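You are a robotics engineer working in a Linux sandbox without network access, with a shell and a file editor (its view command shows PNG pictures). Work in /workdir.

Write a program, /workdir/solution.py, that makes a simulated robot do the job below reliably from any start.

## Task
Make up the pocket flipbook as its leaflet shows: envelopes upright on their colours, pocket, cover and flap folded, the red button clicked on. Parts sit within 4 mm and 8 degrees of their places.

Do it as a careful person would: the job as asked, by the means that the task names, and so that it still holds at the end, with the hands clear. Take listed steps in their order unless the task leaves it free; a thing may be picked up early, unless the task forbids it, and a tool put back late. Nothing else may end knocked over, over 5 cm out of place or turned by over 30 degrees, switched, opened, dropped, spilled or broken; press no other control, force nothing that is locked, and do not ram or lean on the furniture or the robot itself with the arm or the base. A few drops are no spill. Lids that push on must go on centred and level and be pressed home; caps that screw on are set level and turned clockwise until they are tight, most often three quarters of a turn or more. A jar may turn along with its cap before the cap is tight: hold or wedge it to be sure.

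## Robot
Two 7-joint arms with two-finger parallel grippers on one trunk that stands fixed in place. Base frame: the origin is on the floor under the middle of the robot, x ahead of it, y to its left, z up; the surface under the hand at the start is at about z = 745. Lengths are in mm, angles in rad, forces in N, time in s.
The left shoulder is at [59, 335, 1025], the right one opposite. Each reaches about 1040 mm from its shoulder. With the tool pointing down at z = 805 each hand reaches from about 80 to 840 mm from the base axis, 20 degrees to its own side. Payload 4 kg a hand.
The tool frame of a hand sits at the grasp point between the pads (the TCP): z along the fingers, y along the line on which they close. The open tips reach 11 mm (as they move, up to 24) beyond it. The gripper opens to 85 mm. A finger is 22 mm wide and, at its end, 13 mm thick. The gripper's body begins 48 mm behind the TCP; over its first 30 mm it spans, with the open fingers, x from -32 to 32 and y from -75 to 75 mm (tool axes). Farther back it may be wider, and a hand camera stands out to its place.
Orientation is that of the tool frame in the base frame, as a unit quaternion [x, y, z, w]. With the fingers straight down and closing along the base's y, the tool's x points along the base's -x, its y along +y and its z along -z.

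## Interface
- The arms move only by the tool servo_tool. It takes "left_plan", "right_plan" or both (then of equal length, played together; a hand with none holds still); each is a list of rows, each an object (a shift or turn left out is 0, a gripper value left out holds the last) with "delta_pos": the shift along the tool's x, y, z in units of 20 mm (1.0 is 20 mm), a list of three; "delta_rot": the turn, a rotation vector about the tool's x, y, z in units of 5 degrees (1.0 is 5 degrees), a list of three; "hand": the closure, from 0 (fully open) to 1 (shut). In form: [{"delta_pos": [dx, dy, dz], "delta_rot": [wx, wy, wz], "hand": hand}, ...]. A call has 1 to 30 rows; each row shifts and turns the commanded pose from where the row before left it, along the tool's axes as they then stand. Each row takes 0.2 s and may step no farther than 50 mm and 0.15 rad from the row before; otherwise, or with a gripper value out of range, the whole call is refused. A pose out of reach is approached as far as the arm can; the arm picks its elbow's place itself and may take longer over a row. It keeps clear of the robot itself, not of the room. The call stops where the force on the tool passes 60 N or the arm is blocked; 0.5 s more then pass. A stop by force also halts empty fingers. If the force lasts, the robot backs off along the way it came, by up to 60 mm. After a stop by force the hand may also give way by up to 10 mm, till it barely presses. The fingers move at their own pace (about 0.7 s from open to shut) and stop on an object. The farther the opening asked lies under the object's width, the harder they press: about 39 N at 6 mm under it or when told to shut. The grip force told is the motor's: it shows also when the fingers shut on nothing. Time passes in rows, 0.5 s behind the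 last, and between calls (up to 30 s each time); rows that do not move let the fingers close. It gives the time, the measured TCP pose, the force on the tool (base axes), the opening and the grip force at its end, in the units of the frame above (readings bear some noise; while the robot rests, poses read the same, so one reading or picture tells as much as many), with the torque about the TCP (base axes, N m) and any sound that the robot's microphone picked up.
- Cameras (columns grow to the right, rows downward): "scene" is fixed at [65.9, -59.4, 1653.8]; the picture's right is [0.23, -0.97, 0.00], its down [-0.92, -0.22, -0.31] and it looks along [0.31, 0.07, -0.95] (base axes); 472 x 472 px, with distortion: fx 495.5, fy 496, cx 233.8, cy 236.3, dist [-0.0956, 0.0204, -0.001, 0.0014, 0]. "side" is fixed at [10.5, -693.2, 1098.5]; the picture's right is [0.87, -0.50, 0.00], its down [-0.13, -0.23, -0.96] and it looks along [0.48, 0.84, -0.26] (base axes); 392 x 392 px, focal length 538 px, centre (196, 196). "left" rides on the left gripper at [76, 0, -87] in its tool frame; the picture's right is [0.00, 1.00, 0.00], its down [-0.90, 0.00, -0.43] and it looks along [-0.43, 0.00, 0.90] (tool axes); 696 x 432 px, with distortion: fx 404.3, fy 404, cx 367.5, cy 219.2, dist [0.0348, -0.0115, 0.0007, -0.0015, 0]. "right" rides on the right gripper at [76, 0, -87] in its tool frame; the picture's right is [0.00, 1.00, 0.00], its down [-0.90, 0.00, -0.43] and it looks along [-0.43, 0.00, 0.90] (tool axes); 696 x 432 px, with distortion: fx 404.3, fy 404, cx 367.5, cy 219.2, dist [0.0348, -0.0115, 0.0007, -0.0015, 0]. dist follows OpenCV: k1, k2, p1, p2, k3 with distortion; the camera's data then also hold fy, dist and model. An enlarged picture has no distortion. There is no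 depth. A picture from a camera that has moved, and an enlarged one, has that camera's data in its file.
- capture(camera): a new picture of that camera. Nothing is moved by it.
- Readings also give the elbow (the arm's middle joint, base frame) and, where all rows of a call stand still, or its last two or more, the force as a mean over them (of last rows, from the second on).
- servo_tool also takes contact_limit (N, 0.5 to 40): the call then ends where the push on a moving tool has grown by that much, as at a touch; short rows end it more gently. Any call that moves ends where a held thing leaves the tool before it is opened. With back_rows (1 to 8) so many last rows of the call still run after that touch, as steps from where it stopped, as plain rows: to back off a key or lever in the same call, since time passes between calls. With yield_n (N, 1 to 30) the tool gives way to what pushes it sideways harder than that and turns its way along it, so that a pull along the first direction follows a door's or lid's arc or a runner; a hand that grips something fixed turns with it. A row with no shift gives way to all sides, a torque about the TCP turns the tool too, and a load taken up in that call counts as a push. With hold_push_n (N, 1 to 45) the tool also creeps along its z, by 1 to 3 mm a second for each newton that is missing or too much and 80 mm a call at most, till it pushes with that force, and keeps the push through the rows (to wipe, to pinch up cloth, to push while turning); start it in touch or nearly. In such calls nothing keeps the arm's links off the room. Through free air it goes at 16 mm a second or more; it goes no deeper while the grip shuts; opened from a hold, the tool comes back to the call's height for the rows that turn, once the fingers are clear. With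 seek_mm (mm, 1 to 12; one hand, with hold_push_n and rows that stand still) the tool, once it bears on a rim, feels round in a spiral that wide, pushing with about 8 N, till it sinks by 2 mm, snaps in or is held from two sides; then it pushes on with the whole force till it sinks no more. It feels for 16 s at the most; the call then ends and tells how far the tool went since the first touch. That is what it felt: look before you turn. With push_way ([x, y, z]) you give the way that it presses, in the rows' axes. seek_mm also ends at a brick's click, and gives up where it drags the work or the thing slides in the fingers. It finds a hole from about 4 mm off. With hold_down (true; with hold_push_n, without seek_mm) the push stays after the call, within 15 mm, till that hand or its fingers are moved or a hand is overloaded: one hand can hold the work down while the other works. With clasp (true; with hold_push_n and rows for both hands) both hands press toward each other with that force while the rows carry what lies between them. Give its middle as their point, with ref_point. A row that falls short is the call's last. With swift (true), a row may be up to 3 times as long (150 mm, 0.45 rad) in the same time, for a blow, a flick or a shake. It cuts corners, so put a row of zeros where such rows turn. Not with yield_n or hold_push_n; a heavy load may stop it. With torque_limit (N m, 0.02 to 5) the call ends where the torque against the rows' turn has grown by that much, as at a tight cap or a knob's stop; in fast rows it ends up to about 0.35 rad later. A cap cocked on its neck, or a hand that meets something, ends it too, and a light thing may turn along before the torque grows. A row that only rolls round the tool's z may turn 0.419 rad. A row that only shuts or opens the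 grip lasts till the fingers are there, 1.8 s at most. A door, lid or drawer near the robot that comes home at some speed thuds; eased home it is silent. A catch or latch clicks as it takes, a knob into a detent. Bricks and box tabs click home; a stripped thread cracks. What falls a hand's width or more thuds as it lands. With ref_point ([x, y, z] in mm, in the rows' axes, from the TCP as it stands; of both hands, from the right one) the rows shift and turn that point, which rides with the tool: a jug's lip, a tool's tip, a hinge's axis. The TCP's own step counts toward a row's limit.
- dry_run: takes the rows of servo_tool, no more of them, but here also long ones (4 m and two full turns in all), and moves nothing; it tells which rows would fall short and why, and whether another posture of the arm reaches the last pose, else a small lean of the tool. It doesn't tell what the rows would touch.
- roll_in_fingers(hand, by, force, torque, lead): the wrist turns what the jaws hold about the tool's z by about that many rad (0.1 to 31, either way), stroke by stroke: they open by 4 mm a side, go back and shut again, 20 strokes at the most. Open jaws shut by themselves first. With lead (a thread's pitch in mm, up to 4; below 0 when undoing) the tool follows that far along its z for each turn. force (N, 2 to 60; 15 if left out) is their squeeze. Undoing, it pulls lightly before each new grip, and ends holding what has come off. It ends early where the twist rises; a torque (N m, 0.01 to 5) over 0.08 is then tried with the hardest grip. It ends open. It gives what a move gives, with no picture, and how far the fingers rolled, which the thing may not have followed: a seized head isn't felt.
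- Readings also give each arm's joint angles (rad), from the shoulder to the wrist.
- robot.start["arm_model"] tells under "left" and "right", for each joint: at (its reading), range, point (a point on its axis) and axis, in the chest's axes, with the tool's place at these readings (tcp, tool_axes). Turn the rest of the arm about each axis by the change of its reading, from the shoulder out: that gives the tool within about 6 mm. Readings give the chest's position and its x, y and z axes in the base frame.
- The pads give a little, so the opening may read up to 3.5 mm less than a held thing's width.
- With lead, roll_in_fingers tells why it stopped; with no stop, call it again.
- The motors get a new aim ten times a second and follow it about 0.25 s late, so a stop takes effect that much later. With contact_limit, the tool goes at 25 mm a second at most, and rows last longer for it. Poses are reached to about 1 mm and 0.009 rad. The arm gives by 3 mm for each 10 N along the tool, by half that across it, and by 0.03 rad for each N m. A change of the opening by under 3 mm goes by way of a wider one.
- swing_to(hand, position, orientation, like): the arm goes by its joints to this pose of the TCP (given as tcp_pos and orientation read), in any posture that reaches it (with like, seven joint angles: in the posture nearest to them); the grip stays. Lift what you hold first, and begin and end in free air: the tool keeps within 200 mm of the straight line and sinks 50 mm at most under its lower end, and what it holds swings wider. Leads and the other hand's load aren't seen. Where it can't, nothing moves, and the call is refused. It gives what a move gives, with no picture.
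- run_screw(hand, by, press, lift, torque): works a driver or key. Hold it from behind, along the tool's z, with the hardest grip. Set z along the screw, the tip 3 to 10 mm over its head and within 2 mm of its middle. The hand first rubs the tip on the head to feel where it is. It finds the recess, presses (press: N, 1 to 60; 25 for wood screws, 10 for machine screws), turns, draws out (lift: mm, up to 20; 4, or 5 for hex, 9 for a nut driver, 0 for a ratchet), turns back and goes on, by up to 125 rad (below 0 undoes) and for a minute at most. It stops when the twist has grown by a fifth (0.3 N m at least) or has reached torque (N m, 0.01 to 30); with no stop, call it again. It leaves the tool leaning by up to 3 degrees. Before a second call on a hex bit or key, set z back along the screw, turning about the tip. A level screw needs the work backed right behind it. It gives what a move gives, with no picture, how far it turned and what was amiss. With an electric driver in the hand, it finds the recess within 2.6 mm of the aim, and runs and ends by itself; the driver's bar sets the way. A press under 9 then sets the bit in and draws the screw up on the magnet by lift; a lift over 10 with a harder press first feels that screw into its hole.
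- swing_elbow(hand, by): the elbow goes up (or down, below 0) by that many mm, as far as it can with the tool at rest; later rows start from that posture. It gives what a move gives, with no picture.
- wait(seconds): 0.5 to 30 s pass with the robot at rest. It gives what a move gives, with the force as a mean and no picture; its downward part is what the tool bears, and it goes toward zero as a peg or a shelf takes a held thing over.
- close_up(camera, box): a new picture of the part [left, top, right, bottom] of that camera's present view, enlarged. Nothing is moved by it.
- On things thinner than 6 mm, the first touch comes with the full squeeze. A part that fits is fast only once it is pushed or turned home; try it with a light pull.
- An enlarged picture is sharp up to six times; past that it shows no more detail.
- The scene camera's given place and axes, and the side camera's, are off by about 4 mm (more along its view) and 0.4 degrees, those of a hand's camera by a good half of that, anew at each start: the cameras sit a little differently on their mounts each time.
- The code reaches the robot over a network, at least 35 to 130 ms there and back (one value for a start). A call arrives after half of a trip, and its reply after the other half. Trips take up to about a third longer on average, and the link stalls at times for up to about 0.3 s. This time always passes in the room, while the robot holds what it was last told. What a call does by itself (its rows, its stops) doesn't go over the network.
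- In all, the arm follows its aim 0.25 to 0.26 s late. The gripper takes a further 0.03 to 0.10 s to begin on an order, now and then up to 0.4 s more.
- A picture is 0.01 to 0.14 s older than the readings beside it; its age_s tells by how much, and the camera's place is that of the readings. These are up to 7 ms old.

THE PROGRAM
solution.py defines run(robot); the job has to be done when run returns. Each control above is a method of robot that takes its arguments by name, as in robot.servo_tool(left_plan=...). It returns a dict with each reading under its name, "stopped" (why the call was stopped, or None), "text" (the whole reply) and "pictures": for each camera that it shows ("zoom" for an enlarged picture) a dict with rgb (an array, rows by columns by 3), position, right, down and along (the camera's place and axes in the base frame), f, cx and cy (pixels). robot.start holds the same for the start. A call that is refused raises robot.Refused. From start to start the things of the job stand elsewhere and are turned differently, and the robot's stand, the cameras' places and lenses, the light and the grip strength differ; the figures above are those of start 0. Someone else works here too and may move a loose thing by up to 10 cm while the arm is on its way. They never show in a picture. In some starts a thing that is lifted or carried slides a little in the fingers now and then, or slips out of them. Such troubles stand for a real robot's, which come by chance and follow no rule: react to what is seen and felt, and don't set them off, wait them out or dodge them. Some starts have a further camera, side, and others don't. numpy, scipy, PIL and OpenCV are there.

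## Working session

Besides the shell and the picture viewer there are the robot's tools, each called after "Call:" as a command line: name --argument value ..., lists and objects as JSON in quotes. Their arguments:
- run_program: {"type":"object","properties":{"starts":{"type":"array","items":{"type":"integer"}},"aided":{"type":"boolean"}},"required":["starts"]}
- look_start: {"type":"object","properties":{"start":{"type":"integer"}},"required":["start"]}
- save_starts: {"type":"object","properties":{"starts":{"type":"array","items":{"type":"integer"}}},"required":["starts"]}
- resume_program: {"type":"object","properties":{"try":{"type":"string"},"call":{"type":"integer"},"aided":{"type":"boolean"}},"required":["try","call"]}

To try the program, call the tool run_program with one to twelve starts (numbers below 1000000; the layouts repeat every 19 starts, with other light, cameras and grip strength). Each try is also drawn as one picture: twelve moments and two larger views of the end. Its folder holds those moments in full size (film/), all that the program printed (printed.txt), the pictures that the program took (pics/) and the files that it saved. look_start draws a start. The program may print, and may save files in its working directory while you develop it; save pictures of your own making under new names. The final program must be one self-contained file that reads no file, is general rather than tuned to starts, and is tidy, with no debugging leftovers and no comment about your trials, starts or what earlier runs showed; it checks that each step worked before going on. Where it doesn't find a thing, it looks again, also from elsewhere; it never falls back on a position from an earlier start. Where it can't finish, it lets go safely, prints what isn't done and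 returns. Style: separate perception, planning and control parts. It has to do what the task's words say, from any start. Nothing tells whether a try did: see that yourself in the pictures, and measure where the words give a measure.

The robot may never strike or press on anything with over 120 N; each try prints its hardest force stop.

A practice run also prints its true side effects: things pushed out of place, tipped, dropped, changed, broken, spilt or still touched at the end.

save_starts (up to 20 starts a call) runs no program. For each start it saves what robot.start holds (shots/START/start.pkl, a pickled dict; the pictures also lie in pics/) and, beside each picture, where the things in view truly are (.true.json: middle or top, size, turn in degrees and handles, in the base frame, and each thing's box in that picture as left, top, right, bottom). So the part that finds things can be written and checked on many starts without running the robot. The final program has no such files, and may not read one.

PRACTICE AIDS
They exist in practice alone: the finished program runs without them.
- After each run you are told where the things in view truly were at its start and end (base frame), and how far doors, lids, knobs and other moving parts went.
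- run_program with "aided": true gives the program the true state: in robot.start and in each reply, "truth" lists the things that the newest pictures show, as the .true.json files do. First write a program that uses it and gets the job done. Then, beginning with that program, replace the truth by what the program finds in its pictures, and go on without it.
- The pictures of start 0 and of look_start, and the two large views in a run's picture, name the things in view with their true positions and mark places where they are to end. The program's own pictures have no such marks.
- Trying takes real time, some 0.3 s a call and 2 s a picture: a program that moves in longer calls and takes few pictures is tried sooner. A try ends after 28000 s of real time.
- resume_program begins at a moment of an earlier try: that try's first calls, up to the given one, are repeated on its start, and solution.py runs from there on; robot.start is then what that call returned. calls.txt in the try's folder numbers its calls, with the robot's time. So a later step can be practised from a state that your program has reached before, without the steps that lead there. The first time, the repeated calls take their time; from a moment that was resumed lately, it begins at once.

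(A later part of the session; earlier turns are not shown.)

```bash
cd /workdir && cat src/f_job.py
```

```text
class Job:
    """The leaflet's steps."""

    def __init__(self, robot):
        self.room = Room()
        self.body = Body(robot, self.room)
        self.finder = Finder(robot, self.body, self.room)
        self.eyes, self.planner = self.finder.eyes, self.body.planner
        self.left, self.right = self.body.arms.values()
        self.goal, self.flap_azimuth = None, None
        self.carrier, self.taken_at, self.span = None, None, None

    @property
    def book(self):
        return self.finder.book

    def steps(self):
        return [("finding the parts", self.finder.survey), ("making room", self.make_room),
                *[("the " + LABELS[colour], partial(self.put_envelope, colour)) for colour in COLOURS],
                ("the pocket", self.fold_pocket), ("the cover", self.fold_cover), ("the flap", self.fold_flap),
                ("the button", self.put_button), ("the last check", self.inspect)]

    def let_go(self):
        """Put back what is carried, and take both hands away."""
        if self.carrier:
            with suppress(Failed):
                self.body.approach(self.carrier, self.taken_at, None)
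            self.carrier.touch(-100 * UP, 2, 4)
            self.release()
        for arm in (self.left, self.right):
            self.body.rise(arm, 70)
        for arm in (self.left, self.right):
            self.body.park(arm)

    # ---------------------------------------------------------------- taking things

    def reach_for(self, name, plan, hands=HANDS):
        """Bring a hand over a thing and see it from there. plan(thing) gives (hand, grip, span, later poses)."""
        for _ in range(6):
            guess = self.finder.things[name]
            hand, grip, span, later = plan(guess)
            arm = self.body.make_way(hand, hands)
            self.body.travel(arm, [backed(grip, 75), grip, *later], span + GRIP_PLAY)
            if not self.finder.see(name, self.eyes.view(hand)):
                self.finder.find(name, hands)
                continue
            thing = self.finder.things[name]
            if thing.near(guess, 4 if name in self.finder.lifted else 12, 15, 4):
                return arm, thing.pose(guess.local_pose(grip)), span
        raise Failed(f"the hand did not get over the {LABELS[name]}")

    def take(self, name, arm, grip, span):
        """Come down to a grip, close the fingers and lift; True if they then hold the thing."""
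        arm.go(backed(grip, 22), step=25)
        if not self.finder.still_there(name, self.eyes.view(arm.name)):
            return False
        if name == "button":
            self.close_on_button(arm, grip)
        else:
            grip = self.close_on_envelope(arm, grip, span, 3 * (name in self.finder.lifted))
        self.finder.lifted.add(name)
        if arm.holds(span) and not arm.shift(22 * UP, step=8) and arm.holds(span):
            self.carrier, self.taken_at, self.span = arm, grip, span
            return True
        arm.grip(span + GRIP_PLAY)
        self.planner.balked.append(grip)
        return False

    def close_on_button(self, arm, grip):
        if not arm.go(grip, step=5, contact_limit=3):
            arm.settle(grip)
            arm.grip(0)

    def close_on_envelope(self, arm, grip, span, doubt):
        """Close at a grip, or deeper by `doubt` if there is room; gives the grip that it came to.

        Where the ground is in the way, the fingers skim it and squeeze gently, lest they climb the envelope.
        One of them then holds the book down while the other peels the envelope off.
        """
        growth = tip_reach(span) - tip_reach(arm.width)
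        if not arm.go(backed(grip, -doubt - growth), step=5, contact_limit=2.5):
            grip = backed(grip, -doubt / 2)
            arm.settle(grip)
            arm.grip(span - 4)
        elif (grip[0] - arm.pos) @ grip[1][:, 2] + growth < 7:
            arm.level()
            arm.go(backed((arm.aim, arm.aim_rot), growth - 0.3))
            arm.grip(span - 3)
            if arm.holds(span):
                arm.rock(np.sign((self.book.at([-45, 0, 0]) - arm.pos) @ arm.rot[:, 1]), 9, turn_step=0.03)
        return grip

    def still_carried(self, name):
        """Whether the thing is still between the fingers; if not, it is expected under the hand."""
        arm = self.carrier
        if not arm.holds(self.span):
            turned = Rotation.from_matrix(arm.rot @ self.taken_at[1].T).as_euler("zyx", degrees=True)[0]
            self.finder.things[name] = Frame(*arm.pos[:2], self.finder.things[name].yaw + turned, 30)
            self.carrier = None
        return bool(self.carrier)

    def release(self, play=GRIP_PLAY):
        self.carrier.grip(self.span + play)
        self.body.rise(self.carrier)
        self.carrier = None

    # ---------------------------------------------------------------- making room

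    def make_room(self, insist=False):
        """Put the book and the button where both hands can get at them. A hemmed-in button waits, unless it can't."""
        if not self.goal or self.goal.offset(self.book)[0] > 20:
            self.goal, self.flap_azimuth = self.planner.book_place(self.book)
        for _ in range(8):
            book, button = self.book, self.finder.things["button"]
            place = self.planner.button_place(button, book, self.goal, self.flap_azimuth)
            if place and (insist or button.height or self.staging_grip(button, place)[0] < 10):
                self.move_button(place)
            elif not place and self.planner.worth_sliding(book, self.goal, self.flap_azimuth):
                self.slide_book(self.goal)
                self.finder.find_book()
                if book.near(self.book, 3, 1.5):
                    self.goal = self.book
            else:
                return

    def staging_grip(self, button, place):
        waiting = [thing for thing in self.finder.things.values() if thing.height == REST_TOP]
        return self.planner.button_grip(HANDS, [button, place], 0,
                                        open_book_blocks(self.book) + envelope_blocks(waiting))

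    def move_button(self, place):
        def plan(button):
            _, hand, azimuth = self.staging_grip(button, place)
            grip, goal = (over_button(frame.origin, azimuth, 0) for frame in (button, place))
            return hand, grip, BUTTON_WIDTH, [goal]

        arm, grip, span = self.reach_for("button", plan)
        if self.take("button", arm, grip, span):
            goal = place.origin + grip[0] - self.finder.things["button"].origin, grip[1]
            arm.follow([raised(grip, 28), raised(goal, 28), raised(goal, 6)], step=20)
            if self.still_carried("button"):
                arm.touch(-14 * UP, 2)
                self.release()
                self.finder.things["button"] = place
        self.finder.find("button")

    def slide_book(self, goal):
        """Drag the book along the table with two fingertips on its back."""
        book = self.book
        hand, grip = self.planner.slide_grip(book, goal)
        arm = self.body.make_way(hand)
        self.body.approach(arm, book.pose(grip), FULL_OPEN, [goal.pose(grip)], above=22)
        self.finder.see_book(self.eyes.view(hand))
        if book.offset(self.book)[0] < 5 and arm.touch(-28 * UP, 2):
            drag, turned = goal.at(grip[0]) - book.at(grip[0]), wrap(goal.yaw - book.yaw)
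            lag, turn_lag = 1.5 * drag / max(1, np.linalg.norm(drag)), np.clip(1.5 * turned, -3.5, 3.5)
            arm.level()
            arm.press(6, along=[drag + lag], turned=turned + turn_lag)
            self.finder.book = goal
        self.body.rise(arm)

    # ---------------------------------------------------------------- the envelopes

    def put_envelope(self, colour):
        def plan(envelope):
            target = self.finder.slot(colour)
            clinging = any(envelope.offset(self.finder.slot(patch))[0] < 25 for patch in COLOURS)
            hand, grip, span = self.planner.envelope_grip(envelope, target, self.finder.ground(colour), clinging)
            return hand, envelope.pose(grip), span, [target.pose(grip)]

        for _ in range(8):
            arm, *grip = self.reach_for(colour, plan)
            laid = (self.finder.things[colour].near(self.finder.slot(colour), 2.5, 4, 3)
                    or self.take(colour, arm, *grip) and self.lay_envelope(arm, colour))
            if laid and self.press_envelope(arm, colour):
                return
        raise Failed(f"the {LABELS[colour]} did not come to lie on its colour")

    def lay_envelope(self, arm, colour):
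        """Carry an envelope to its colour and let it down; True if that was done."""
        def in_hand(points):
            return arm.pos + (points - grip[0]) @ grip[1] @ arm.rot.T

        grip = self.finder.things[colour].local_pose(self.taken_at)
        lookout = self.book.moved(*(31 * grip[1][:2, 0] - [45, 0]), 0, 35).pose(grip)
        for pose in (lookout, raised(lookout, 50)):
            arm.go(pose, step=25)
            if not self.still_carried(colour):
                return False
            view = self.eyes.view(arm.name)
            view.hide(in_hand(box_points((-31, 31), (-25, 25), (0, 3), 4)), 4)
            if self.finder.see_book(view):
                break
        position, axes = self.finder.slot(colour).pose(grip)
        arm.follow([(position + 32 * UP, axes), (position + 13 * UP, axes)], step=20)
        snowflake = find_snowflake(self.eyes.view(arm.name), colour, in_hand(SNOWFLAKE), 14)
        if not self.still_carried(colour):
            return False
        slid = np.zeros(3) if snowflake is None else snowflake - in_hand(SNOWFLAKE)
        arm.settle((position - slid + 8 * UP, axes), step=10)
        arm.touch(-15 * UP, 2)
        self.release(7)
        self.finder.things[colour] = self.finder.slot(colour)
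        return True

    def envelope_offset(self, colour, view):
        """How far the snowflake lies from where it belongs."""
        wanted = self.finder.slot(colour).at(SNOWFLAKE)
        snowflake = find_snowflake(view, colour, wanted, 12)
        return np.inf if snowflake is None else np.linalg.norm(snowflake - wanted)

    def press_envelope(self, arm, colour):
        view = self.eyes.view(arm.name)
        self.finder.see_book(view)
        if self.envelope_offset(colour, view) > 3.2:
            return False
        arm.grip(0)
        arm.go(tips_at(self.finder.slot(colour).at([0, 0, 10]), arm.aim_rot), step=15)
        arm.touch(-16 * UP, 3)
        arm.press(9)
        self.body.rise(arm)
        return True

    # ---------------------------------------------------------------- the folds

    def way(self, poses):
        return [self.book.pose(pose) for pose in poses]

    def fold_pocket(self):
        """The left hand holds the book; the right one folds the pocket and keeps it down."""
        for _ in range(3):
            self.finder.find("button")
            self.finder.find_book()
            self.make_room(insist=True)
            self.body.approach(self.body.make_way("left"), self.book.pose(BOOK_HOLD), 0, above=12)
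            if self.envelope_offset("cream", self.eyes.view("left")) < 6:
                self.left.hold(22, 20)
                self.sweep_pocket()
                self.left.shift(10 * UP, step=2)
                for view in self.finder.views_of_book(["left"]):
                    if self.finder.see_book(view) and shows_pocket_folded(view, self.book):
                        return
            self.let_go()
        raise Failed("the pocket did not fold over")

    def sweep_pocket(self):
        """Lift the pocket's edge with the side of a fingertip, and push the pocket over."""
        book, right = self.book, self.right
        self.body.approach(right, book.pose(POCKET_START), 0, self.way([POCKET_HOLD, FLAP_HOLD]))
        right.settle(book.pose(POCKET_START), step=4)
        if right.touch(16 * book.v, 2, 1):
            right.press(2.5, book.v, POCKET.arc(20, 50, 3) @ book.rot.T, lead=2)
        right.follow(self.way(POCKET_STAND), step=5)
        self.square_gusset()
        right.follow(self.way(POCKET_SWEEP), step=5)
        right.hold(22)

    def square_gusset(self):
        """Bear on the foot of the upright pocket, and draw it up and in till the gusset under it stands upright."""
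        def missing():
            return GUSSET_TRAVEL - (right.pos - self.left.pos - start) @ inward

        right, inward = self.right, self.book.v
        right.touch(-6 * UP, 1.5, 1)
        right.press(7, inward, lead=7)
        start = right.pos - self.left.pos
        for lift in (2, 1.5, 0.7, 0.5, 0.5):
            if missing() > 2.8:
                right.press(7, inward, [lift * UP], step=1, lead=0)
        for _ in range(6):
            if missing() > 0.6:
                right.shift(missing() * (0.5 * inward + 0.25 * UP), step=0.5)

    def crease(self, arm, fold, pose, opening, angles, later):
        """Slide a fingertip along the table to a panel's edge and lift the edge, so that the panel stays raised."""
        book = self.book
        self.body.approach(arm, book.pose(pose), opening, self.way(later))
        arm.touch(-14 * UP, 1.5)
        inward = -book.rot @ fold.out
        arm.press(1.5, along=[(10 + 0.14 * fold.point(0, angles[0], fold.length, 0)[2]) * inward], step=2, lead=0)
        arm.press(2.5, inward, fold.arc(*angles, 8) @ book.rot.T, step=fold.length / 14, lead=1)

    def land(self, arm, fold, way, force, height, rubs):
        """Lay a raised panel on the pin with the shut fingers; True once their tips have sunk to a height.

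        A panel that stays on top of the pin is rubbed inward by each of `rubs` in turn, and at last let up again.
        """
        inward = -self.book.rot @ fold.out
        arm.follow(way, step=2.5, contact_limit=3)
        arm.aim_rot = way[-1][1]
        arm.press(force, lead=6)
        start = arm.pos
        for rub in rubs:
            if arm.tip[2] > TABLE + height:
                arm.press(force, along=[1.2 * (rub - (arm.pos - start) @ inward) * inward], step=0.4, lead=1)
        if arm.tip[2] < TABLE + height:
            for distance in (3.5, -1.3) if fold is COVER else (-7,):
                arm.rub(force, inward, distance)
            return True
        arm.follow(way[-3::-1], step=3)
        return False

    def fold_cover(self):
        """The left hand stands the cover and its spine up, lays the cover on the pin and keeps it down."""
        left, right = self.left, self.right
        self.pinch_cover()
        left.follow(self.way(SPINE_BEND), step=3)
        right.shift(12 * UP, step=3)
        right.go(self.book.pose(raised(POCKET_TIP_HOLD, 8)), step=4)
        right.hold(14)
        left.grip(40)
        left.go(backed((left.aim, left.aim_rot), 46), step=10)
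        left.follow(self.way(COVER_ROUND), step=12, width=0)
        left.trim()
        left.follow(self.way(COVER_SWEEP), step=5, contact_limit=2.5)
        right.shift(5 * UP, step=2)
        right.follow(self.way(POCKET_LEAVE), step=4)
        right.hold(14, 24)
        if not any(self.land(left, COVER, self.way(COVER_LAND), 7, SHUT_COVER + 1, COVER_RUBS) for _ in range(3)):
            raise Failed("the cover's hole did not go on the stud")
        left.press(COVER_PRESS, stay=True)

    def pinch_cover(self):
        """Get a finger under the cover, raise it, and take it between the fingers."""
        left = self.left
        for _ in range(3):
            if self.finder.cover_angle < 15:
                self.crease(left, COVER, COVER_CREASE, 64, (self.finder.cover_angle, 74), [COVER_FORK, COVER_HOLD])
                left.shift(10 * self.book.rot @ COVER.along(70), step=4)
            else:
                self.body.approach(left, self.book.pose(COVER_RETURN[0]), 50, self.way([COVER_FORK, COVER_HOLD]))
            left.follow(self.way(COVER_RETURN), step=15, width=50)
            left.trim()
            left.follow(self.way(COVER_RAISE), step=5, contact_limit=5)
            left.trim()
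            left.grip(0)
            if left.width > 3:
                return
            self.body.rise(left, 100)
            any(map(self.finder.see_book, self.finder.views_of_book(["left"])))
        raise Failed("the cover did not come between the fingers")

    def fold_flap(self):
        """The right hand stands the flap and its wing up, lays the flap on the pin and keeps it down."""
        right, sweep = self.right, flap_sweep(self.flap_azimuth)
        for _ in range(4):
            flap_is_down = right.tip[2] < TABLE + 11
            right.shift(10 * UP, step=3)
            self.follow_pin()
            if flap_is_down:
                self.crease(right, FLAP, FLAP_CREASE, 44, (8, 72), [FLAP_UPRIGHT])
            else:
                self.body.approach(right, self.book.pose(FLAP_CREASE), 44, self.way([FLAP_UPRIGHT]), above=4)
            self.square_wing()
            self.follow_pin()
            self.body.approach(right, self.book.pose(sweep[0]), 0, self.way(sweep[1:]))
            right.settle(self.book.pose(sweep[0]), step=10)
            if self.land(right, FLAP, self.way(flap_landing(self.flap_azimuth)), 6, SHUT_FLAP + 2.5, FLAP_RUBS) \
                    and shows_book_shut(self.eyes.view("left"), self.book):
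                right.press(8, stay=True)
                self.left.shift(12 * UP, step=3)
                self.finder.shut = True
                return
        raise Failed("the flap's hole did not go on the stud")

    def square_wing(self):
        """Bear on the foot of the raised flap, and carry it round till the wing stands upright."""
        right, book = self.right, self.book
        right.go(book.pose(FLAP_FOOT), step=4)
        right.touch(-6 * UP, 1.5, 1)
        right.press(3, -book.u, FLAP.arc(12, 90, 10, FLAP.strip) @ book.rot.T, step=2, lead=7)
        right.shift(10 * book.u, step=4)
        self.body.rise(right)

    def follow_pin(self):
        """Look at the pin, and take the book to have shifted with it."""
        near = self.book.at(PIN)
        for pose in (None, *self.way(PIN_LOOKS)):
            if pose:
                self.body.travel(self.right, [pose], 50)
            pin = find_pin(self.eyes.view("right" if pose else "left", near), near, 10)
            if pin is not None:
                self.finder.book = Frame(*(self.book.origin + pin - near)[:2], self.book.yaw)
                return
        raise Failed("the stud does not show")

    # ---------------------------------------------------------------- the button

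    def put_button(self):
        left = self.left
        press = self.book.pose(button_press(self.flap_azimuth))

        def plan(button):
            _, hand, azimuth = self.planner.button_grip(["left"], [button], BUTTON_LEAN, closed_book_blocks(self.book),
                                                        self.body.beside(left), press)
            return hand, over_button(button.origin, azimuth, BUTTON_LEAN), BUTTON_WIDTH, [press]

        for _ in range(5):
            _, grip, span = self.reach_for("button", plan, ["left"])
            foot = grip[1].T @ (self.finder.things["button"].origin - grip[0])
            if self.take("button", left, grip, span) and self.click_button(press, foot * [1, 0, 1]):
                self.release()
                return
        raise Failed("the button did not click on")

    def click_button(self, press, foot):
        """Carry the button, whose foot is at a point of the tool's axes, to the pin and press it on."""
        left, axes = self.left, press[1]
        self.body.travel(left, [raised(press, 45), press])
        for height in (25, 32, 20):
            left.settle(raised(press, height), step=10)
            if not self.still_carried("button"):
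                return False
            near, position = self.book.at(PIN), left.pos + left.rot @ foot
            view = self.eyes.view("left", near + 8 * UP, 35)
            view.free[:] = 1
            pin = find_pin(view, near, 10)
            button = measure_button(view, Frame(*position[:2], 0, position[2] - TABLE), held=True)
            if pin is not None and button:
                foot = left.rot.T @ (button.origin - left.pos)
                return self.feel_for_pin((np.r_[pin[:2], TABLE + PIN[2] + 3] - axes @ foot, axes), foot)
        raise Failed("the stud and the button do not show")

    def feel_for_pin(self, start, foot):
        """Let the button down at one spot after another round a pose, and press where it sinks; True at the click."""
        left = self.left
        left.clicked = False
        for offset in PROBES:
            left.settle((start[0] + offset, start[1]), within=0.3, step=5)
            left.touch(-14 * UP, 2.5, 1)
            if left.clicked or (left.pos + left.rot @ foot)[2] - TABLE < PIN[2] - 2.5:
                left.press(10, lead=5)
                if left.clicked:
                    return True
            left.go((np.r_[left.aim[:2], start[0][2]], start[1]), step=3)
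            if not self.still_carried("button"):
                return False
        raise Failed("the button did not find the stud")

    def inspect(self):
        """With the hands off, see that the book stays shut and the button on its pin."""
        self.let_go()
        seat = self.book.moved(*PIN[:2], 0, BUTTON_SEAT)
        for view in self.finder.views_of_book(HANDS):
            button = measure_button(view, seat)
            if button and button.offset(seat)[0] < 10 and shows_book_shut(view, self.book):
                return self.let_go()
        raise Failed("the book does not show shut and buttoned")


def run(robot):
    job = Job(robot)
    steps = job.steps()
    for done, (_, step) in enumerate(steps):
        try:
            step()
        except (Failed, robot.Refused) as error:
            print(f"Stopped, as {error}. Not done: {', '.join(name for name, _ in steps[done:])}.")
            with suppress(Failed, robot.Refused):
                job.let_go()
            return
    print("The flipbook is made up.")
```

```bash
cd /workdir && cat src/e_ctl.py; cat src/a_geom.py | sed -n 60,172p; cat wrap.py build.py
```

```text
# ======================================================================== control

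def closure(width):
    return float(np.clip(1 - width / FULL_OPEN, 0, 1))


class Arm:
    """One arm: keeps the pose that was commanded and turns waypoints into rows."""

    def __init__(self, robot, name, readings):
        self.robot, self.name, self.readings = robot, name, readings
        self.model = Kinematics(robot.start["arm_model"][name], np.array(readings["chest position"]))
        self.clicked = False
        self.sync()

    @property
    def pos(self):
        return np.array(self.readings[self.name + "_tcp_pos"], float)

    @property
    def rot(self):
        return Rotation.from_quat(self.readings[self.name + "_orientation"]).as_matrix()

    @property
    def force(self):
        return np.array(self.readings[self.name + "_ft_force"], float)

    @property
    def torque(self):
        return np.array(self.readings[self.name + "_moment"], float)

    @property
    def width(self):
        return float(self.readings[self.name + "_gripper_width"])

    @property
    def squeeze(self):
        return float(self.readings[self.name + "_finger_force"])

    @property
    def joints(self):
        return np.array(self.readings[self.name + "_joint angles"], float)

    @property
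    def tip(self):
        """Where the shut fingers are lowest."""
        return self.pos + lowest_tip(self.aim_rot)

    def holds(self, width):
        return -1.3 < self.width - width < 3 and self.squeeze > 2.5

    def sync(self):
        self.aim, self.aim_rot = self.pos, self.rot

    def trim(self):
        """With the hand unloaded, take out part of the drift that pressing leaves between command and pose."""
        self.aim = (self.aim + self.pos) / 2

    def rows(self, way, step, turn_step):
        pos, rot, rows = self.aim, self.aim_rot, []
        for goal, goal_rot in way:
            spin = Rotation.from_matrix(rot.T @ goal_rot).as_rotvec()
            count = max(1, int(np.ceil(max(np.linalg.norm(goal - pos) / step, np.linalg.norm(spin) / turn_step))))
            for _ in range(count):
                rows.append({"delta_pos": (rot.T @ (goal - pos) / count / 20).tolist(),
                             "delta_rot": (np.degrees(spin / count) / 5).tolist()})
                rot = rot @ Rotation.from_rotvec(spin / count).as_matrix()
            pos = goal
        return rows

    def play(self, rows, **limits):
        """Run rows; True if they were stopped before their end."""
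        for first in range(0, len(rows), 30):
            reply = self.robot.servo_tool(**{self.name + "_plan": rows[first:first + 30]}, **limits)
            self.readings.update(reply)
            self.clicked |= any(sound in reply["text"].partition("heard:")[2] for sound in ("snap", "click"))
            if reply["stopped"] or self.name + " hand out of reach" in reply["text"]:
                self.sync()
                return True
        return False

    def follow(self, way, step=40.0, turn_step=0.12, width=None, rest=0, **limits):
        rows = self.rows(way, step, turn_step) + [{} for _ in range(rest)]
        if width is not None:
            rows[0]["hand"] = closure(width)
        self.aim, self.aim_rot = way[-1]
        return self.play(rows, **limits)

    def go(self, pose, **options):
        return self.follow([pose], **options)

    def shift(self, by, **options):
        return self.go((self.aim + by, self.aim_rot), **options)

    def settle(self, pose, within=0.6, **options):
        """Go to a pose in free air, and take out the error with which it was reached."""
        self.go(pose, **options)
        for _ in range(3):
            error = pose[0] - self.pos
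            if np.linalg.norm(error) < within:
                break
            self.shift(0.7 * error)

    def touch(self, by, limit, step=2.0):
        """Move in a line until something is felt; True if it was."""
        start, rot, line = self.aim, self.aim_rot, unit(by)
        felt = self.shift(by, step=step, contact_limit=limit)
        if felt:
            self.aim, self.aim_rot = start + line * ((self.pos - start) @ line), rot
        return felt

    def press(self, force, way=-UP, along=(), turned=0.0, step=3.0, lead=3, stay=False):
        """Push with a force while moving through the shifts `along`; with `stay` the push lasts after the call."""
        start, rot = self.aim, self.aim_rot
        end, end_rot = start + (along[-1] if len(along) else 0), turn(UP, turned) @ rot
        rows = [{} for _ in range(lead)] + self.rows([(start + by, end_rot) for by in along], step, 0.035)
        self.play(rows, hold_push_n=force, push_way=(rot.T @ way).tolist(), **({"hold_down": True} if stay else {}))
        give = 0.15 + 0.15 * (rot[:, 2] @ way) ** 2
        self.aim, self.aim_rot = end + way * ((self.pos - end) @ way - give * (self.force @ way)), end_rot

    def rub(self, force, way, distance):
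        """Bear down and move along the work by a measured distance."""
        start = self.pos
        for _ in range(3):
            missing = distance - (self.pos - start) @ way
            if missing * np.sign(distance) > 0.2:
                self.press(force, along=[missing * way], step=0.8, lead=1)

    def hold(self, force, depth=16.0):
        """Feel for the work below, and keep bearing down on it."""
        self.touch(-depth * UP, 3)
        self.press(force, stay=True)

    def rock(self, side, degrees, **options):
        """Turn the hand about the tip of the finger on one side, so that the other finger rises."""
        pivot = self.aim + self.aim_rot @ [0, side * (self.width / 2 + PAD), tip_reach(self.width)]
        spin = turn(self.aim_rot[:, 0], side * degrees)
        self.go((pivot + spin @ (self.aim - pivot), spin @ self.aim_rot), **options)

    def level(self):
        """Bear on the ground with open fingers, and rock the hand about the one that carries till both do."""
        self.press(4, self.aim_rot[:, 2], lead=5)
        torque = self.torque @ self.rot[:, 0]
        if abs(torque) > 0.1:
            self.rock(-np.sign(torque), -3, turn_step=0.004, torque_limit=0.7 * abs(torque))
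            self.press(4, self.aim_rot[:, 2], lead=4)

    def grip(self, width):
        self.play([{"hand": closure(width)}, {}])

    def swing(self, pose, joints):
        """Go to a pose by the joints; True if it was reached."""
        self.readings.update(self.robot.swing_to(
            hand=self.name, position=pose[0].tolist(), orientation=Rotation.from_matrix(pose[1]).as_quat().tolist(),
            like=joints.tolist()))
        reached = np.linalg.norm(self.pos - pose[0]) < 10
        self.aim, self.aim_rot = pose if reached else (self.pos, self.rot)
        return reached


class Body:
    """Both arms, moved through the air clear of each other and of the room."""

    def __init__(self, robot, room):
        readings = dict(robot.start)
        self.robot = robot
        self.arms = {hand: Arm(robot, hand, readings) for hand in HANDS}
        self.planner = Planner({hand: arm.model for hand, arm in self.arms.items()}, room)

    def beside(self, arm):
        """The space that the other arm takes up."""
        other = self.arms["right" if arm.name == "left" else "left"]
        return cKDTree(other.model.body(other.joints, other.width))

    def rise(self, arm, height=50.0):
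        """Draw the fingers back along their line till they are this high."""
        missing = TABLE + height - skin((arm.pos, arm.rot), arm.width)[:, 2].min()
        if missing > 3:
            arm.go(backed((arm.pos, arm.aim_rot), missing / max(0.5, -arm.aim_rot[2, 2])), step=15)

    def travel(self, arm, poses, width=None):
        """Go to the first of the poses, in a posture that suits them all."""
        self.rise(arm)
        if width is not None and abs(width - arm.width) > 1.5:
            arm.grip(width)
        for _ in range(3):
            joints = arm.joints
            for way in self.planner.routes(arm.name, joints, arm.width, poses, self.beside(arm)):
                try:
                    if all(arm.swing(pose, posture) for pose, posture in way):
                        return
                except self.robot.Refused:
                    pass
                if np.abs(arm.joints - joints).max() > 0.02:
                    break
            else:
                break
        raise Failed(f"the {arm.name} arm found no free way")

    def approach(self, arm, pose, width, then=(), above=8.0):
        """Travel to a pose, and come down along the fingers to just above it."""
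        self.travel(arm, [backed(raised(pose, above), 70), pose, *then], width)
        arm.go(raised(pose, above), step=20)

    def park(self, arm):
        pose = parked(arm.model)
        if np.linalg.norm(arm.pos - pose[0]) > 20:
            self.travel(arm, [pose])

    def make_way(self, hand, free=HANDS):
        """The arm of this hand, with the other one parked if it is free."""
        for other in set(free) - {hand}:
            self.park(self.arms[other])
        return self.arms[hand]


def cross(a, b):
    """np.cross for two single vectors, and much quicker."""
    return np.array([a[1] * b[2] - a[2] * b[1], a[2] * b[0] - a[0] * b[2], a[0] * b[1] - a[1] * b[0]])


class Frame:
    """A frame on the table, level unless a normal is given: u to the thing's right, v toward its top, z up."""

    def __init__(self, x, y, yaw, height=0.0, normal=UP):
        self.origin = np.array([x, y, TABLE + height], float)
        self.yaw, self.height, self.normal = float(wrap(yaw)), height, normal
        self.u = unit(cross(heading(yaw + 90), normal))
        self.v = cross(normal, self.u)
        self.rot = np.column_stack([self.u, self.v, normal])

    def at(self, points):
        return self.origin + np.asarray(points, float) @ self.rot.T

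    def local(self, points):
        return (np.asarray(points, float) - self.origin) @ self.rot

    def pose(self, pose):
        """A tool pose (position, axes) given in this frame, in the base frame."""
        return self.at(pose[0]), self.rot @ pose[1]

    def local_pose(self, pose):
        return self.local(pose[0]), self.rot.T @ pose[1]

    def moved(self, u, v, yaw=0.0, height=None):
        return Frame(*self.at([u, v, 0])[:2], self.yaw + yaw, self.height if height is None else height)

    def offset(self, other):
        """How far another frame lies from this one, and by how much it is turned."""
        return np.linalg.norm((other.origin - self.origin)[:2]), abs(wrap(other.yaw - self.yaw))

    def near(self, other, distance, degrees, height=np.inf):
        return np.all(np.less((*self.offset(other), abs(other.height - self.height)), (distance, degrees, height)))


class Fold:
    """A panel that hangs on the book's back by a narrow strip, with a score on either side of the strip."""

    def __init__(self, azimuth, hinge, strip, length):
        self.azimuth, self.hinge, self.strip, self.length = azimuth, hinge, strip, length
        self.out = heading(azimuth)

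    def along(self, angle):
        """The direction from the hinge to the edge of a panel that is lifted by this angle."""
        return self.out * np.cos(np.radians(angle)) + UP * np.sin(np.radians(angle))

    def point(self, strip_angle, angle, reach, side, face=-0.5):
        """A point `reach` up the panel, `side` along its hinge and `face` off its middle toward the inside."""
        root = self.out * self.hinge + self.strip * self.along(strip_angle) + 0.5 * UP
        return root + reach * self.along(angle) + face * self.along(angle + 90) + side * np.abs(np.cross(UP, self.out))

    def arc(self, start, end, count, radius=None):
        """The shifts of the panel's edge, or of another radius, as it is lifted in so many steps between two angles."""
        points = (radius or self.length) * np.array([self.along(angle) for angle in np.linspace(start, end, count + 1)])
        return points[1:] - points[0]


CIRCLE = np.array([heading(angle) for angle in range(0, 360, 8)])
POCKET = Fold(-90, 60.0, 4.7, 36.0)
COVER = Fold(180, 43.0, 8.7, 83.0)
FLAP = Fold(0, 43.0, 10.8, 36.0)
POCKET_ANGLE, FLAP_ANGLE = 20.0, 22.0
COLOURS = ("red", "cream", "blue", "green")
LABELS = {**{colour: colour + " envelope" for colour in COLOURS}, "button": "button"}
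HANDS = ("left", "right")


def slot(colour, cover_angle):
    """The middle of a colour's frame in the open book."""
    side = 31.0 if colour in ("red", "blue") else -31.0
    if colour in ("blue", "cream"):
        return np.array([0.0, side, CARD_TOP])
    return COVER.point(0, cover_angle, 41.5, side, CARD_TOP - 0.5)


def corners(width, depth):
    return np.array([[-1, -1, 0], [1, -1, 0], [1, 1, 0], [-1, 1, 0]]) * [width / 2, depth / 2, 0]


def sheet(width, depth, height):
    """Points all over a level rectangle."""
    u, v = np.meshgrid(*(np.linspace(-size / 2, size / 2, int(size / 1.5)) for size in (width, depth)))
    return np.column_stack([u.ravel(), v.ravel(), np.full(u.size, height)])


def open_book_top():
    """Points all over the open book, in its frame, with the cover down as it is under a finger."""
    x, y = (axis.reshape(-1, 1) for axis in np.meshgrid(np.linspace(0, 1, 25), np.linspace(-1, 1, 60)))
    return np.vstack([sheet(188, 120, CARD_TOP) - 40.5 * U, FLAP.point(0, FLAP_ANGLE, FLAP.length * x, 45 * y, 0.7),
                      POCKET.point(0, POCKET_ANGLE, POCKET.length * x, 27.5 * x + (39 - 29.5 * x) * y, 0.7),
                      PIN * U + 5 * CIRCLE + 8.5 * UP, PIN + 1.9 * CIRCLE])


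def closed_book_top():
    """Points all over the closed book, in its frame."""
    return np.vstack([sheet(2 * COVER.hinge, 2 * POCKET.hinge, SHUT_COVER),
                      sheet(FLAP.length, 90, SHUT_FLAP) + (FLAP.hinge - FLAP.length / 2) * U])


def resting_plane(envelope, ground):
    """The plane (normal, offset) in which an envelope comes to rest, if let down on the table and these points."""
    under = np.all(np.abs(envelope.local(ground)[:, :2]) < np.array(ENVELOPE) / 2, 1)
    foot = envelope.at(corners(*ENVELOPE)) * [1, 1, 0] + TABLE * UP
    planes = ConvexHull(np.vstack([ground[under], foot, foot - 5 * UP])).equations
    planes = planes[planes[:, 2] > 0.5]
    plane = planes[((planes[:, :2] @ envelope.origin[:2] + planes[:, 3]) / planes[:, 2]).argmax()]
    return plane[:3], -plane[3]


# ---- development wrapper
import pickle, time, base64, traceback
from PIL import Image
np.set_printoptions(precision=1, suppress=True, linewidth=170)
class Tap:
    def __init__(s, robot, n): s.r = robot; s.start = robot.start; s.Refused = robot.Refused; s.n = n; s.truth = []
    def __getattr__(s, name):
        f = getattr(s.r, name)
        def call(**kw):
            s.n += 1
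            try: o = f(**kw)
            except s.Refused as e: s.n -= 1; print('  refused', name, str(e)[:60]); raise
            s.truth = o.get('truth', s.truth)
            if name in ('servo_tool', 'swing_to'):
                t = [e for e in o['text'].split('chest axes')[-1].split('\n')[1:] if 'changed by as much' not in e and e.strip()]
                if t or (o['stopped'] and 'changed by as much' not in o['stopped']): print('  >>', s.n, name, (o['stopped'] or '')[:150], [e[:150] for e in t])
            return o
        return call
J = None
import builtins
LOG = None
def print(*a, **k):
    global LOG
    LOG = LOG or open('log.txt', 'w'); builtins.print(*a, file=LOG, flush=True)
    if str(a[0]).startswith(('FAILED', 'ALL DONE')): builtins.print(*a)
def caller(k=2):
    import sys
    f = sys._getframe(k); names = []
    while f and len(names) < 2:
        if f.f_code.co_name not in ('call', 'go', 'shift', 'follow', '<lambda>', 'w', '<genexpr>', 'f'): names.append(f.f_code.co_name)
        f = f.f_back
    return '<'.join(names)
_wrap = Eyes.wrap
def wrap_save(self, camera, picture):
    v = _wrap(self, camera, picture); name = f'v{self.robot.n:03d}_{camera}'
    Image.fromarray(picture['rgb']).save(name + '.png')
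    d = {k: x for k, x in picture.items() if k != 'rgb'}
    d.update(truth=self.robot.truth, mount=v.mount, corr=self.corrections[camera].copy(), book=J.book and (*J.book.origin[:2], J.book.yaw),
             hands=[((a.pos, a.rot), a.width) for a in self.arms.values()] if camera in self.arms else [])
    pickle.dump(d, open(name + '.pkl', 'wb')); return v
Eyes.wrap = wrap_save
CAMS = {}
def info(tag, c=(-10, -5, 25), r=100):
    T = []
    for cam in ('side', 'scene'):
        if cam not in CAMS: continue
        v = CAMS[cam]; p = J.book.at(c); px = v.project(p); h = r * v.scale(p)
        b = np.clip([px - h, px + h], 0, v.size).astype(int)
        if np.any(b[1] - b[0] < 20): continue
        o = J.body.robot.close_up(camera=cam, box=b.ravel().tolist()); T += o.get('truth', [])
        Image.fromarray(o['pictures']['zoom']['rgb']).save(f'i{J.body.robot.n:03d}_{tag}_{cam}.png')
    global INFO; INFO = T
    d = {t['name'].split()[-1]: t['now'] for t in T if 'now' in t}
    bk = [(J.book.local(t['centre']) - [0, 0, 10], round(t['yaw'] - J.book.yaw, 1), t['tilt']) for t in T if t['name'] == 'scored flipbook']
    env = []
    if bk and 'spine' in d and 'cover' in d:
        t = [t for t in T if t['name'] == 'scored flipbook'][0]; B = Frame(*t['centre'][:2], t['yaw']); A = d['spine'] + d['cover']; root = COVER.point(d['spine'], A, 0, 0, 0)
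        for c in {tuple(t['centre']): t for t in T if 'hook' in t['name'] and (t['tilt'] > 2 or t['centre'][2] > 749)}.values():
            p = B.local(c['centre']) - root; env.append(f"(r{p @ COVER.along(A):.1f} v{p[1]:.1f} n{p @ COVER.along(A + 90):.1f} t{c['tilt'] - A:.0f})")
    print('   #', tag, ' '.join(f'{k[0]}{d[k]:.0f}' for k in ('gusset', 'pocket', 'spine', 'cover', 'wing', 'flap') if k in d), *(bk[0] if bk else ()), *sorted(env, key=lambda e: 'v-' in e), flush=True)
def log(cls, name, show):
    f = getattr(cls, name)
    def w(self, *a, **k):
        r = f(self, *a, **k); show(self, r, a, k); return r
    setattr(cls, name, w)
def at(a): return J.book.local(tips_at([0, 0, 0], a.rot, a.width)[0] * -1 + a.pos if a.width > 3 else a.tip)
def arm_line(tag):
    def show(a, r, args, k):
        print(f' {a.robot.n} {caller(3)} {a.name[0]} {tag}', '' if r is None else r, at(a), 'F', np.round(a.force @ J.book.rot), f'w{a.width:.1f}/{a.squeeze:.0f}')
        if caller(3).split('<')[0] in WATCH or caller(3).split('<')[-1] in WATCH: info(tag)
    return show
log(Arm, 'level', lambda a, r, args, k: print('   level', np.round(a.torque @ a.rot, 2).tolist(), np.degrees(a.rot[2, :2]), at(a)))
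for n in ('touch', 'press', 'grip'): log(Arm, n, lambda a, r, args, k, n=n: J.book and arm_line(n)(a, r, args, k))
log(Arm, 'follow', lambda a, r, args, k: len(args[0]) > 1 and arm_line('follow')(a, r, args, k))
def fm(F): return F and f'({F.origin[0]:.1f},{F.origin[1]:.1f},{F.yaw:.1f},h{F.height:.0f}' + (f',t{np.degrees(np.arccos(min(1, F.normal[2]))):.0f})' if F.normal[2] < 1 else ')')
def err(F, key):
    t = [t for t in J.body.robot.truth if key(t['name'])]
    if not t or not F: return ''
    t = min(t, key=lambda t: np.linalg.norm(t['centre'] - F.origin)); return f"err {F.local(t['centre'])[:2]} {wrap(t['yaw'] - F.yaw):.1f} z{t['centre'][2] - 746.5:.0f} t{t['tilt']}"
log(Finder, 'see', lambda s, r, a, k: print(f' {s.body.robot.n} see', a[0], r, fm(s.things[a[0]]), err(s.things[a[0]], lambda n: ('button' if a[0] == 'button' else 'hook') in n)))
log(Finder, 'still_there', lambda s, r, a, k: r or print(f' {s.body.robot.n} NOT still there', a[0]))
log(Job, 'take', lambda s, r, a, k: r or print(f' {s.body.robot.n} TAKE FAILED', a[0], len(s.planner.balked), at(a[1]), a[1].force))
log(Job, 'envelope_offset', lambda s, r, a, k: print(f' offset {r:.1f}'))
for n in ('shows_pocket_folded', 'shows_book_shut'):
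    globals()[n] = (lambda f, n: lambda *a: (r := f(*a), print('  ', n, r))[0])(globals()[n], n)
log(Finder, 'see_book', lambda s, r, a, k: print(f' {s.body.robot.n} book', r, fm(s.book), f'{s.cover_angle:.1f}', err(s.book, lambda n: n == 'scored flipbook')))
log(Finder, 'survey', lambda s, r, a, k: print(' corr', *s.eyes.corrections.values(), 'book', fm(s.book), 'leaflet', fm(s.room.leaflet)))
log(Planner, 'book_place', lambda s, r, a, k: print(' book_place', a[0].local(r[0].origin)[:2], round(wrap(r[0].yaw - a[0].yaw)), r[1], f'{s.book_cost(*r):.1f}'))
log(Planner, 'button_place', lambda s, r, a, k: print(' button_place', a[2].local(a[0].origin)[:2], r and a[2].local(r.origin)[:2]))
for n in ('find_pin', 'find_snowflake', 'measure_button'):
    def mk(f, n):
        def w(*a, **k):
            r = f(*a, **k)
            if n == 'find_pin' or k.get('held'): print('  ', n, r is not None and J.book.local(getattr(r, 'origin', r)), [(t['name'][-6:], J.book.local(t['centre'])) for t in J.body.robot.truth if t['name'] in ('scored flipbook', 'closure button')])
            elif n == 'find_snowflake' and 3 < a[3] < 50: print('   snowflake', r is not None and (r - a[2]) @ J.book.rot)
            return r
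        return w
    globals()[n] = mk(globals()[n], n)
def state():
    f = J.finder; fr = lambda F: F and (*map(float, F.origin[:2]), F.yaw, F.height); bl = lambda B: [(fr(b[0]), *b[1:]) for b in B]
    return dict(lifted=f.lifted, book=fr(f.book), angle=f.cover_angle, things={k: fr(v) for k, v in f.things.items()}, corr=f.eyes.corrections, leaflet=fr(J.room.leaflet),
                rests=bl(J.room.rests), kit=bl(J.room.kit), table=J.room.table, az=J.flap_azimuth, goal=fr(J.goal), aims={h: (a.aim, a.aim_rot) for h, a in J.body.arms.items()},
                start={k: v for k, v in J.body.robot.start.items() if k in ('arm_model', 'chest position')}, rd={k: v for k, v in J.left.readings.items() if k.startswith(('left_', 'right_'))},
                cams=PICS, n=J.body.robot.n)
def run(robot):
    global J, PICS
    S = pickle.loads(base64.b64decode(STATE)) if STATE else None
    if S:
        S = min(S, key=lambda s: sum(np.linalg.norm(np.subtract(s['rd'][k], robot.start[k])) for k in ('left_tcp_pos', 'right_tcp_pos') if k in robot.start))
        for k, v in {**S['start'], **S['rd']}.items(): robot.start.setdefault(k, v)
    tap = Tap(robot, S['n'] if S else 0); J = Job(tap)
    PICS = S['cams'] if S else {c: {**p, 'rgb': p['rgb'].shape} for c, p in robot.start['pictures'].items() if c in ('side', 'scene')}
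    for c, p in PICS.items(): CAMS[c] = View({**p, 'rgb': np.zeros(p['rgb'])}, np.eye(3), np.zeros(5))
    if S:
        fr = lambda t: t and Frame(*t); f = J.finder; bl = lambda B: [(fr(b[0]), *b[1:]) for b in B]
        f.book, f.cover_angle, f.things = fr(S['book']), S['angle'], {k: fr(v) for k, v in S['things'].items()}; f.eyes.corrections.update({k: v[:5] for k, v in S['corr'].items()})
        J.room.leaflet, J.room.rests, J.room.kit, J.room.table, J.flap_azimuth = fr(S['leaflet']), bl(S['rests']), bl(S['kit']), S['table'], S['az']
        J.goal = fr(S['goal']); f.lifted = S.get('lifted', set(COLOURS[:max(0, FIRST - 2)])); f.shut = FIRST > 8
        for h, a in J.body.arms.items(): a.aim, a.aim_rot = S['aims'][h]
    log(Arm, 'settle', lambda a, r, args, k: caller(3).startswith('feel_for_pin') and k.get('within') and (info('probe', (19, 0, 20), 40), print('   true button-pin', [J.book.local(t['centre'])[:2] - J.book.local(b['centre'])[:2] - [19, 0] for t in INFO if 'button' in t['name'] for b in INFO if b['name'] == 'scored flipbook'][:1])))
    if 'experiment' in globals(): return experiment(J)
    for k, (name, step) in enumerate(J.steps()):
        if k < FIRST: continue
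        if k > LAST: break
        pickle.dump(state(), open(f'state{k}.pkl', 'wb')); print(f'== {k} {name} @call {tap.n} t={J.left.readings["t"]:.0f}', flush=True)
        try: step()
        except (Failed, robot.Refused) as e:
            print('FAILED', name, e); J.book and info('failed')
            with suppress(Failed, robot.Refused): J.let_go()
            return
        if k >= 6: info(f'done{k}')
    print('ALL DONE', tap.n, J.left.readings['t'])
"""build.py final | dev [first=K from=RUN last=K watch=a,b exp=file]"""
import sys,glob,base64,pickle,re
src=''.join(open(f).read() for f in sorted(glob.glob('/workdir/src/[a-f]_*.py')))
src=re.sub(r'\n{4,}','\n\n\n',src)
o=dict(a.split('=') for a in sys.argv[2:])
if sys.argv[1]=='dev':
    first=int(o.get('first',0)); st=''
    if 'from' in o:
        fs=[f for r in o['from'].split(',') for f in sorted(glob.glob(f"/workdir/runs/{r}*/state{first}.pkl"))]; S=[pickle.load(open(f,'rb')) for f in fs]
        st=base64.b64encode(pickle.dumps(S)).decode(); print('resume',[(f.split('/')[3],s['n']) for f,s in zip(fs,S)])
    src+=f"\nFIRST={first};LAST={int(o.get('last',99))};WATCH={o.get('watch','').split(',')!r};STATE={st!r}\n"+open('/workdir/wrap.py').read()
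    if 'exp' in o: src+=open(o['exp']).read()
compile(src,'solution.py','exec'); open('/workdir/solution.py','w').write(src)
```

Call:
resume_program --try "082_start139" --call 221 --aided true

```text
start 139: the program ran to its end; ended at 444 s after 47 calls; force stops 0; side effects: folio cover is still touched; folio flap is still touched; picture: runs/083_start139/film.png
truly, at the start (base frame, mm): scored flipbook middle [456.0, 78.0, 755.0], turned -67.0 degrees; hook-backed envelope middle [435.0, 290.0, 759.0], turned -93.0 degrees; hook-backed envelope middle [393.0, -70.0, 759.0], turned -85.0 degrees; hook-backed envelope middle [478.0, -63.0, 759.0], turned -85.0 degrees; hook-backed envelope middle [349.0, 294.0, 759.0], turned -93.0 degrees; closure button middle [369.0, -136.0, 751.0], turned 19.0 degrees; envelope rest middle [435.0, -66.0, 751.0], turned 5.0 degrees; scored flipbook closure flap middle [483.0, 13.0, 752.0], turned to 22.0 degrees (shut 90.0, open 0.0); scored flipbook wing middle [475.0, 33.0, 746.0], turned to -0.0 degrees (shut 90.0, open 0.0); scored flipbook pocket middle [388.0, 37.0, 751.0], turned to 20.0 degrees (shut 90.0, open 0.0); scored flipbook gusset middle [399.0, 54.0, 746.0], turned to -0.0 degrees (shut 90.0, open 0.0); window wall middle [519.0, 430.0, 780.0], turned -90.0 degrees; snowy roof middle [422.0, 398.0, 775.0], turned -90.0 degrees; tall fir half middle [581.0, 410.0, 797.0], turned -90.0 degrees; envelope rest middle [392.0, 292.0, 751.0], turned -3.0 degrees; gable wall middle [581.0, 494.0, 806.0], turned -90.0 degrees
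truly, at the end (base frame, mm): scored flipbook middle [458.0, 80.0, 755.0], turned -67.0 degrees; hook-backed envelope middle [483.0, 100.0, 758.0], turned 113.0 degrees; hook-backed envelope middle [427.0, 74.0, 759.0], turned 113.0 degrees; hook-backed envelope middle [485.0, 95.0, 748.0], turned -66.0 degrees; hook-backed envelope middle [429.0, 67.0, 748.0], turned -67.0 degrees; closure button middle [503.0, 200.0, 751.0], turned 19.0 degrees; scored flipbook closure flap middle [486.0, 15.0, 746.0], turned to 0.3 degrees (shut 90.0, open 0.0); scored flipbook wing middle [477.0, 36.0, 746.0], turned to -0.2 degrees (shut 90.0, open 0.0); scored flipbook cover middle [455.0, 87.0, 761.0], turned to 112.3 degrees (shut 90.0, open 0.0); scored flipbook spine middle [439.0, 122.0, 750.0], turned to 57.8 degrees (shut 90.0, open 0.0); scored flipbook pocket middle [419.0, 51.0, 755.0], turned to 89.6 degrees (shut 90.0, open 0.0); scored flipbook gusset middle [402.0, 56.0, 748.0], turned to 73.3 degrees (shut 90.0, open 0.0); envelope rest middle [435.0, -66.0, 751.0], turned 5.0 degrees; envelope rest middle [392.0, 292.0, 751.0], turned -3.0 degrees; pocket flipbook leaflet middle [714.0, 133.0, 878.0], turned -92.0 degrees; snowy roof middle [422.0, 398.0, 775.0], turned -90.0 degrees
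truly, parts that move: scored flipbook closure flap turns from 90 (shut) to 0 (open) degrees: 22 at the start, 0.3 to 22 on the way, 0.3 at the end; scored flipbook wing turns from 90 (shut) to 0 (open) degrees: -0 at the start, -2.3 to 0.6 on the way, -0.2 at the end; scored flipbook pocket turns from 90 (shut) to 0 (open) degrees: 20 at the start, 20 to 103.9 on the way, 89.6 at the end; scored flipbook gusset turns from 90 (shut) to 0 (open) degrees: -0 at the start, -0 to 87.7 on the way, 73.3 at the end; scored flipbook spine turns from 90 (shut) to 0 (open) degrees: -0 at the start, -3.2 to 75 on the way, 57.8 at the end; scored flipbook cover turns from 90 (shut) to 0 (open) degrees: 6.9 at the start, 2.8 to 112.3 on the way, 112.3 at the end
FAILED the cover stop
```

Call:
resume_program --try "082_start140" --call 213 --aided true

```text
start 140: the program ran to its end; ended at 440 s after 47 calls; force stops 0; side effects: folio cover is still touched; folio flap is still touched; picture: runs/084_start140/film.png
truly, at the start (base frame, mm): scored flipbook middle [372.0, 70.0, 755.0], turned -110.0 degrees; hook-backed envelope middle [348.0, 257.0, 759.0], turned -77.0 degrees; hook-backed envelope middle [298.0, -104.0, 759.0], turned -111.0 degrees; hook-backed envelope middle [378.0, -136.0, 759.0], turned -111.0 degrees; hook-backed envelope middle [265.0, 237.0, 759.0], turned -77.0 degrees; closure button middle [504.0, -165.0, 751.0], turned -15.0 degrees; tall fir half middle [531.0, 360.0, 797.0], turned -90.0 degrees; window wall middle [469.0, 380.0, 780.0], turned -90.0 degrees; gable wall middle [531.0, 444.0, 806.0], turned -90.0 degrees; pocket flipbook leaflet middle [661.0, 51.0, 878.0], turned -89.0 degrees; short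 fir half middle [469.0, 464.0, 785.0], turned -90.0 degrees; snowy roof middle [372.0, 348.0, 775.0], turned -90.0 degrees; window wall middle [531.0, 528.0, 790.0], turned -90.0 degrees; envelope rest middle [338.0, -120.0, 751.0], turned -21.0 degrees; scored flipbook closure flap middle [348.0, 4.0, 752.0], turned to 22.0 degrees (shut 90.0, open 0.0); scored flipbook cover middle [404.0, 158.0, 751.0], turned to 6.9 degrees (shut 90.0, open 0.0)
truly, at the end (base frame, mm): scored flipbook middle [370.0, 64.0, 755.0], turned -109.0 degrees; hook-backed envelope middle [402.0, 62.0, 758.0], turned 71.0 degrees; hook-backed envelope middle [345.0, 81.0, 758.0], turned 71.0 degrees; hook-backed envelope middle [400.0, 55.0, 748.0], turned -109.0 degrees; hook-backed envelope middle [342.0, 73.0, 748.0], turned -109.0 degrees; closure button middle [482.0, 119.0, 751.0], turned -15.0 degrees; scored flipbook closure flap middle [346.0, -4.0, 746.0], turned to 0.3 degrees (shut 90.0, open 0.0); scored flipbook wing middle [354.0, 18.0, 746.0], turned to -0.2 degrees (shut 90.0, open 0.0); scored flipbook cover middle [373.0, 73.0, 760.0], turned to 127.9 degrees (shut 90.0, open 0.0); scored flipbook spine middle [385.0, 108.0, 749.0], turned to 41.1 degrees (shut 90.0, open 0.0); scored flipbook pocket middle [322.0, 69.0, 754.0], turned to 86.4 degrees (shut 90.0, open 0.0); scored flipbook gusset middle [313.0, 84.0, 748.0], turned to 78.0 degrees (shut 90.0, open 0.0); envelope rest middle [338.0, -120.0, 751.0], turned -21.0 degrees; envelope rest middle [307.0, 247.0, 751.0], turned 13.0 degrees; pocket flipbook leaflet middle [661.0, 51.0, 878.0], turned -89.0 degrees; snowy roof middle [372.0, 348.0, 775.0], turned -90.0 degrees
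truly, parts that move: scored flipbook closure flap turns from 90 (shut) to 0 (open) degrees: 22 at the start, 0.3 to 22 on the way, 0.3 at the end; scored flipbook cover turns from 90 (shut) to 0 (open) degrees: 6.9 at the start, 2.8 to 127.9 on the way, 127.9 at the end; scored flipbook spine turns from 90 (shut) to 0 (open) degrees: -0 at the start, -3.2 to 62 on the way, 41.1 at the end; scored flipbook gusset turns from 90 (shut) to 0 (open) degrees: -0 at the start, -0 to 92.2 on the way, 78 at the end; scored flipbook pocket turns from 90 (shut) to 0 (open) degrees: 20 at the start, 14.2 to 91.7 on the way, 86.4 at the end; scored flipbook wing turns from 90 (shut) to 0 (open) degrees: -0 at the start, -2.6 to 0.6 on the way, -0.2 at the end
FAILED the cover stop
```

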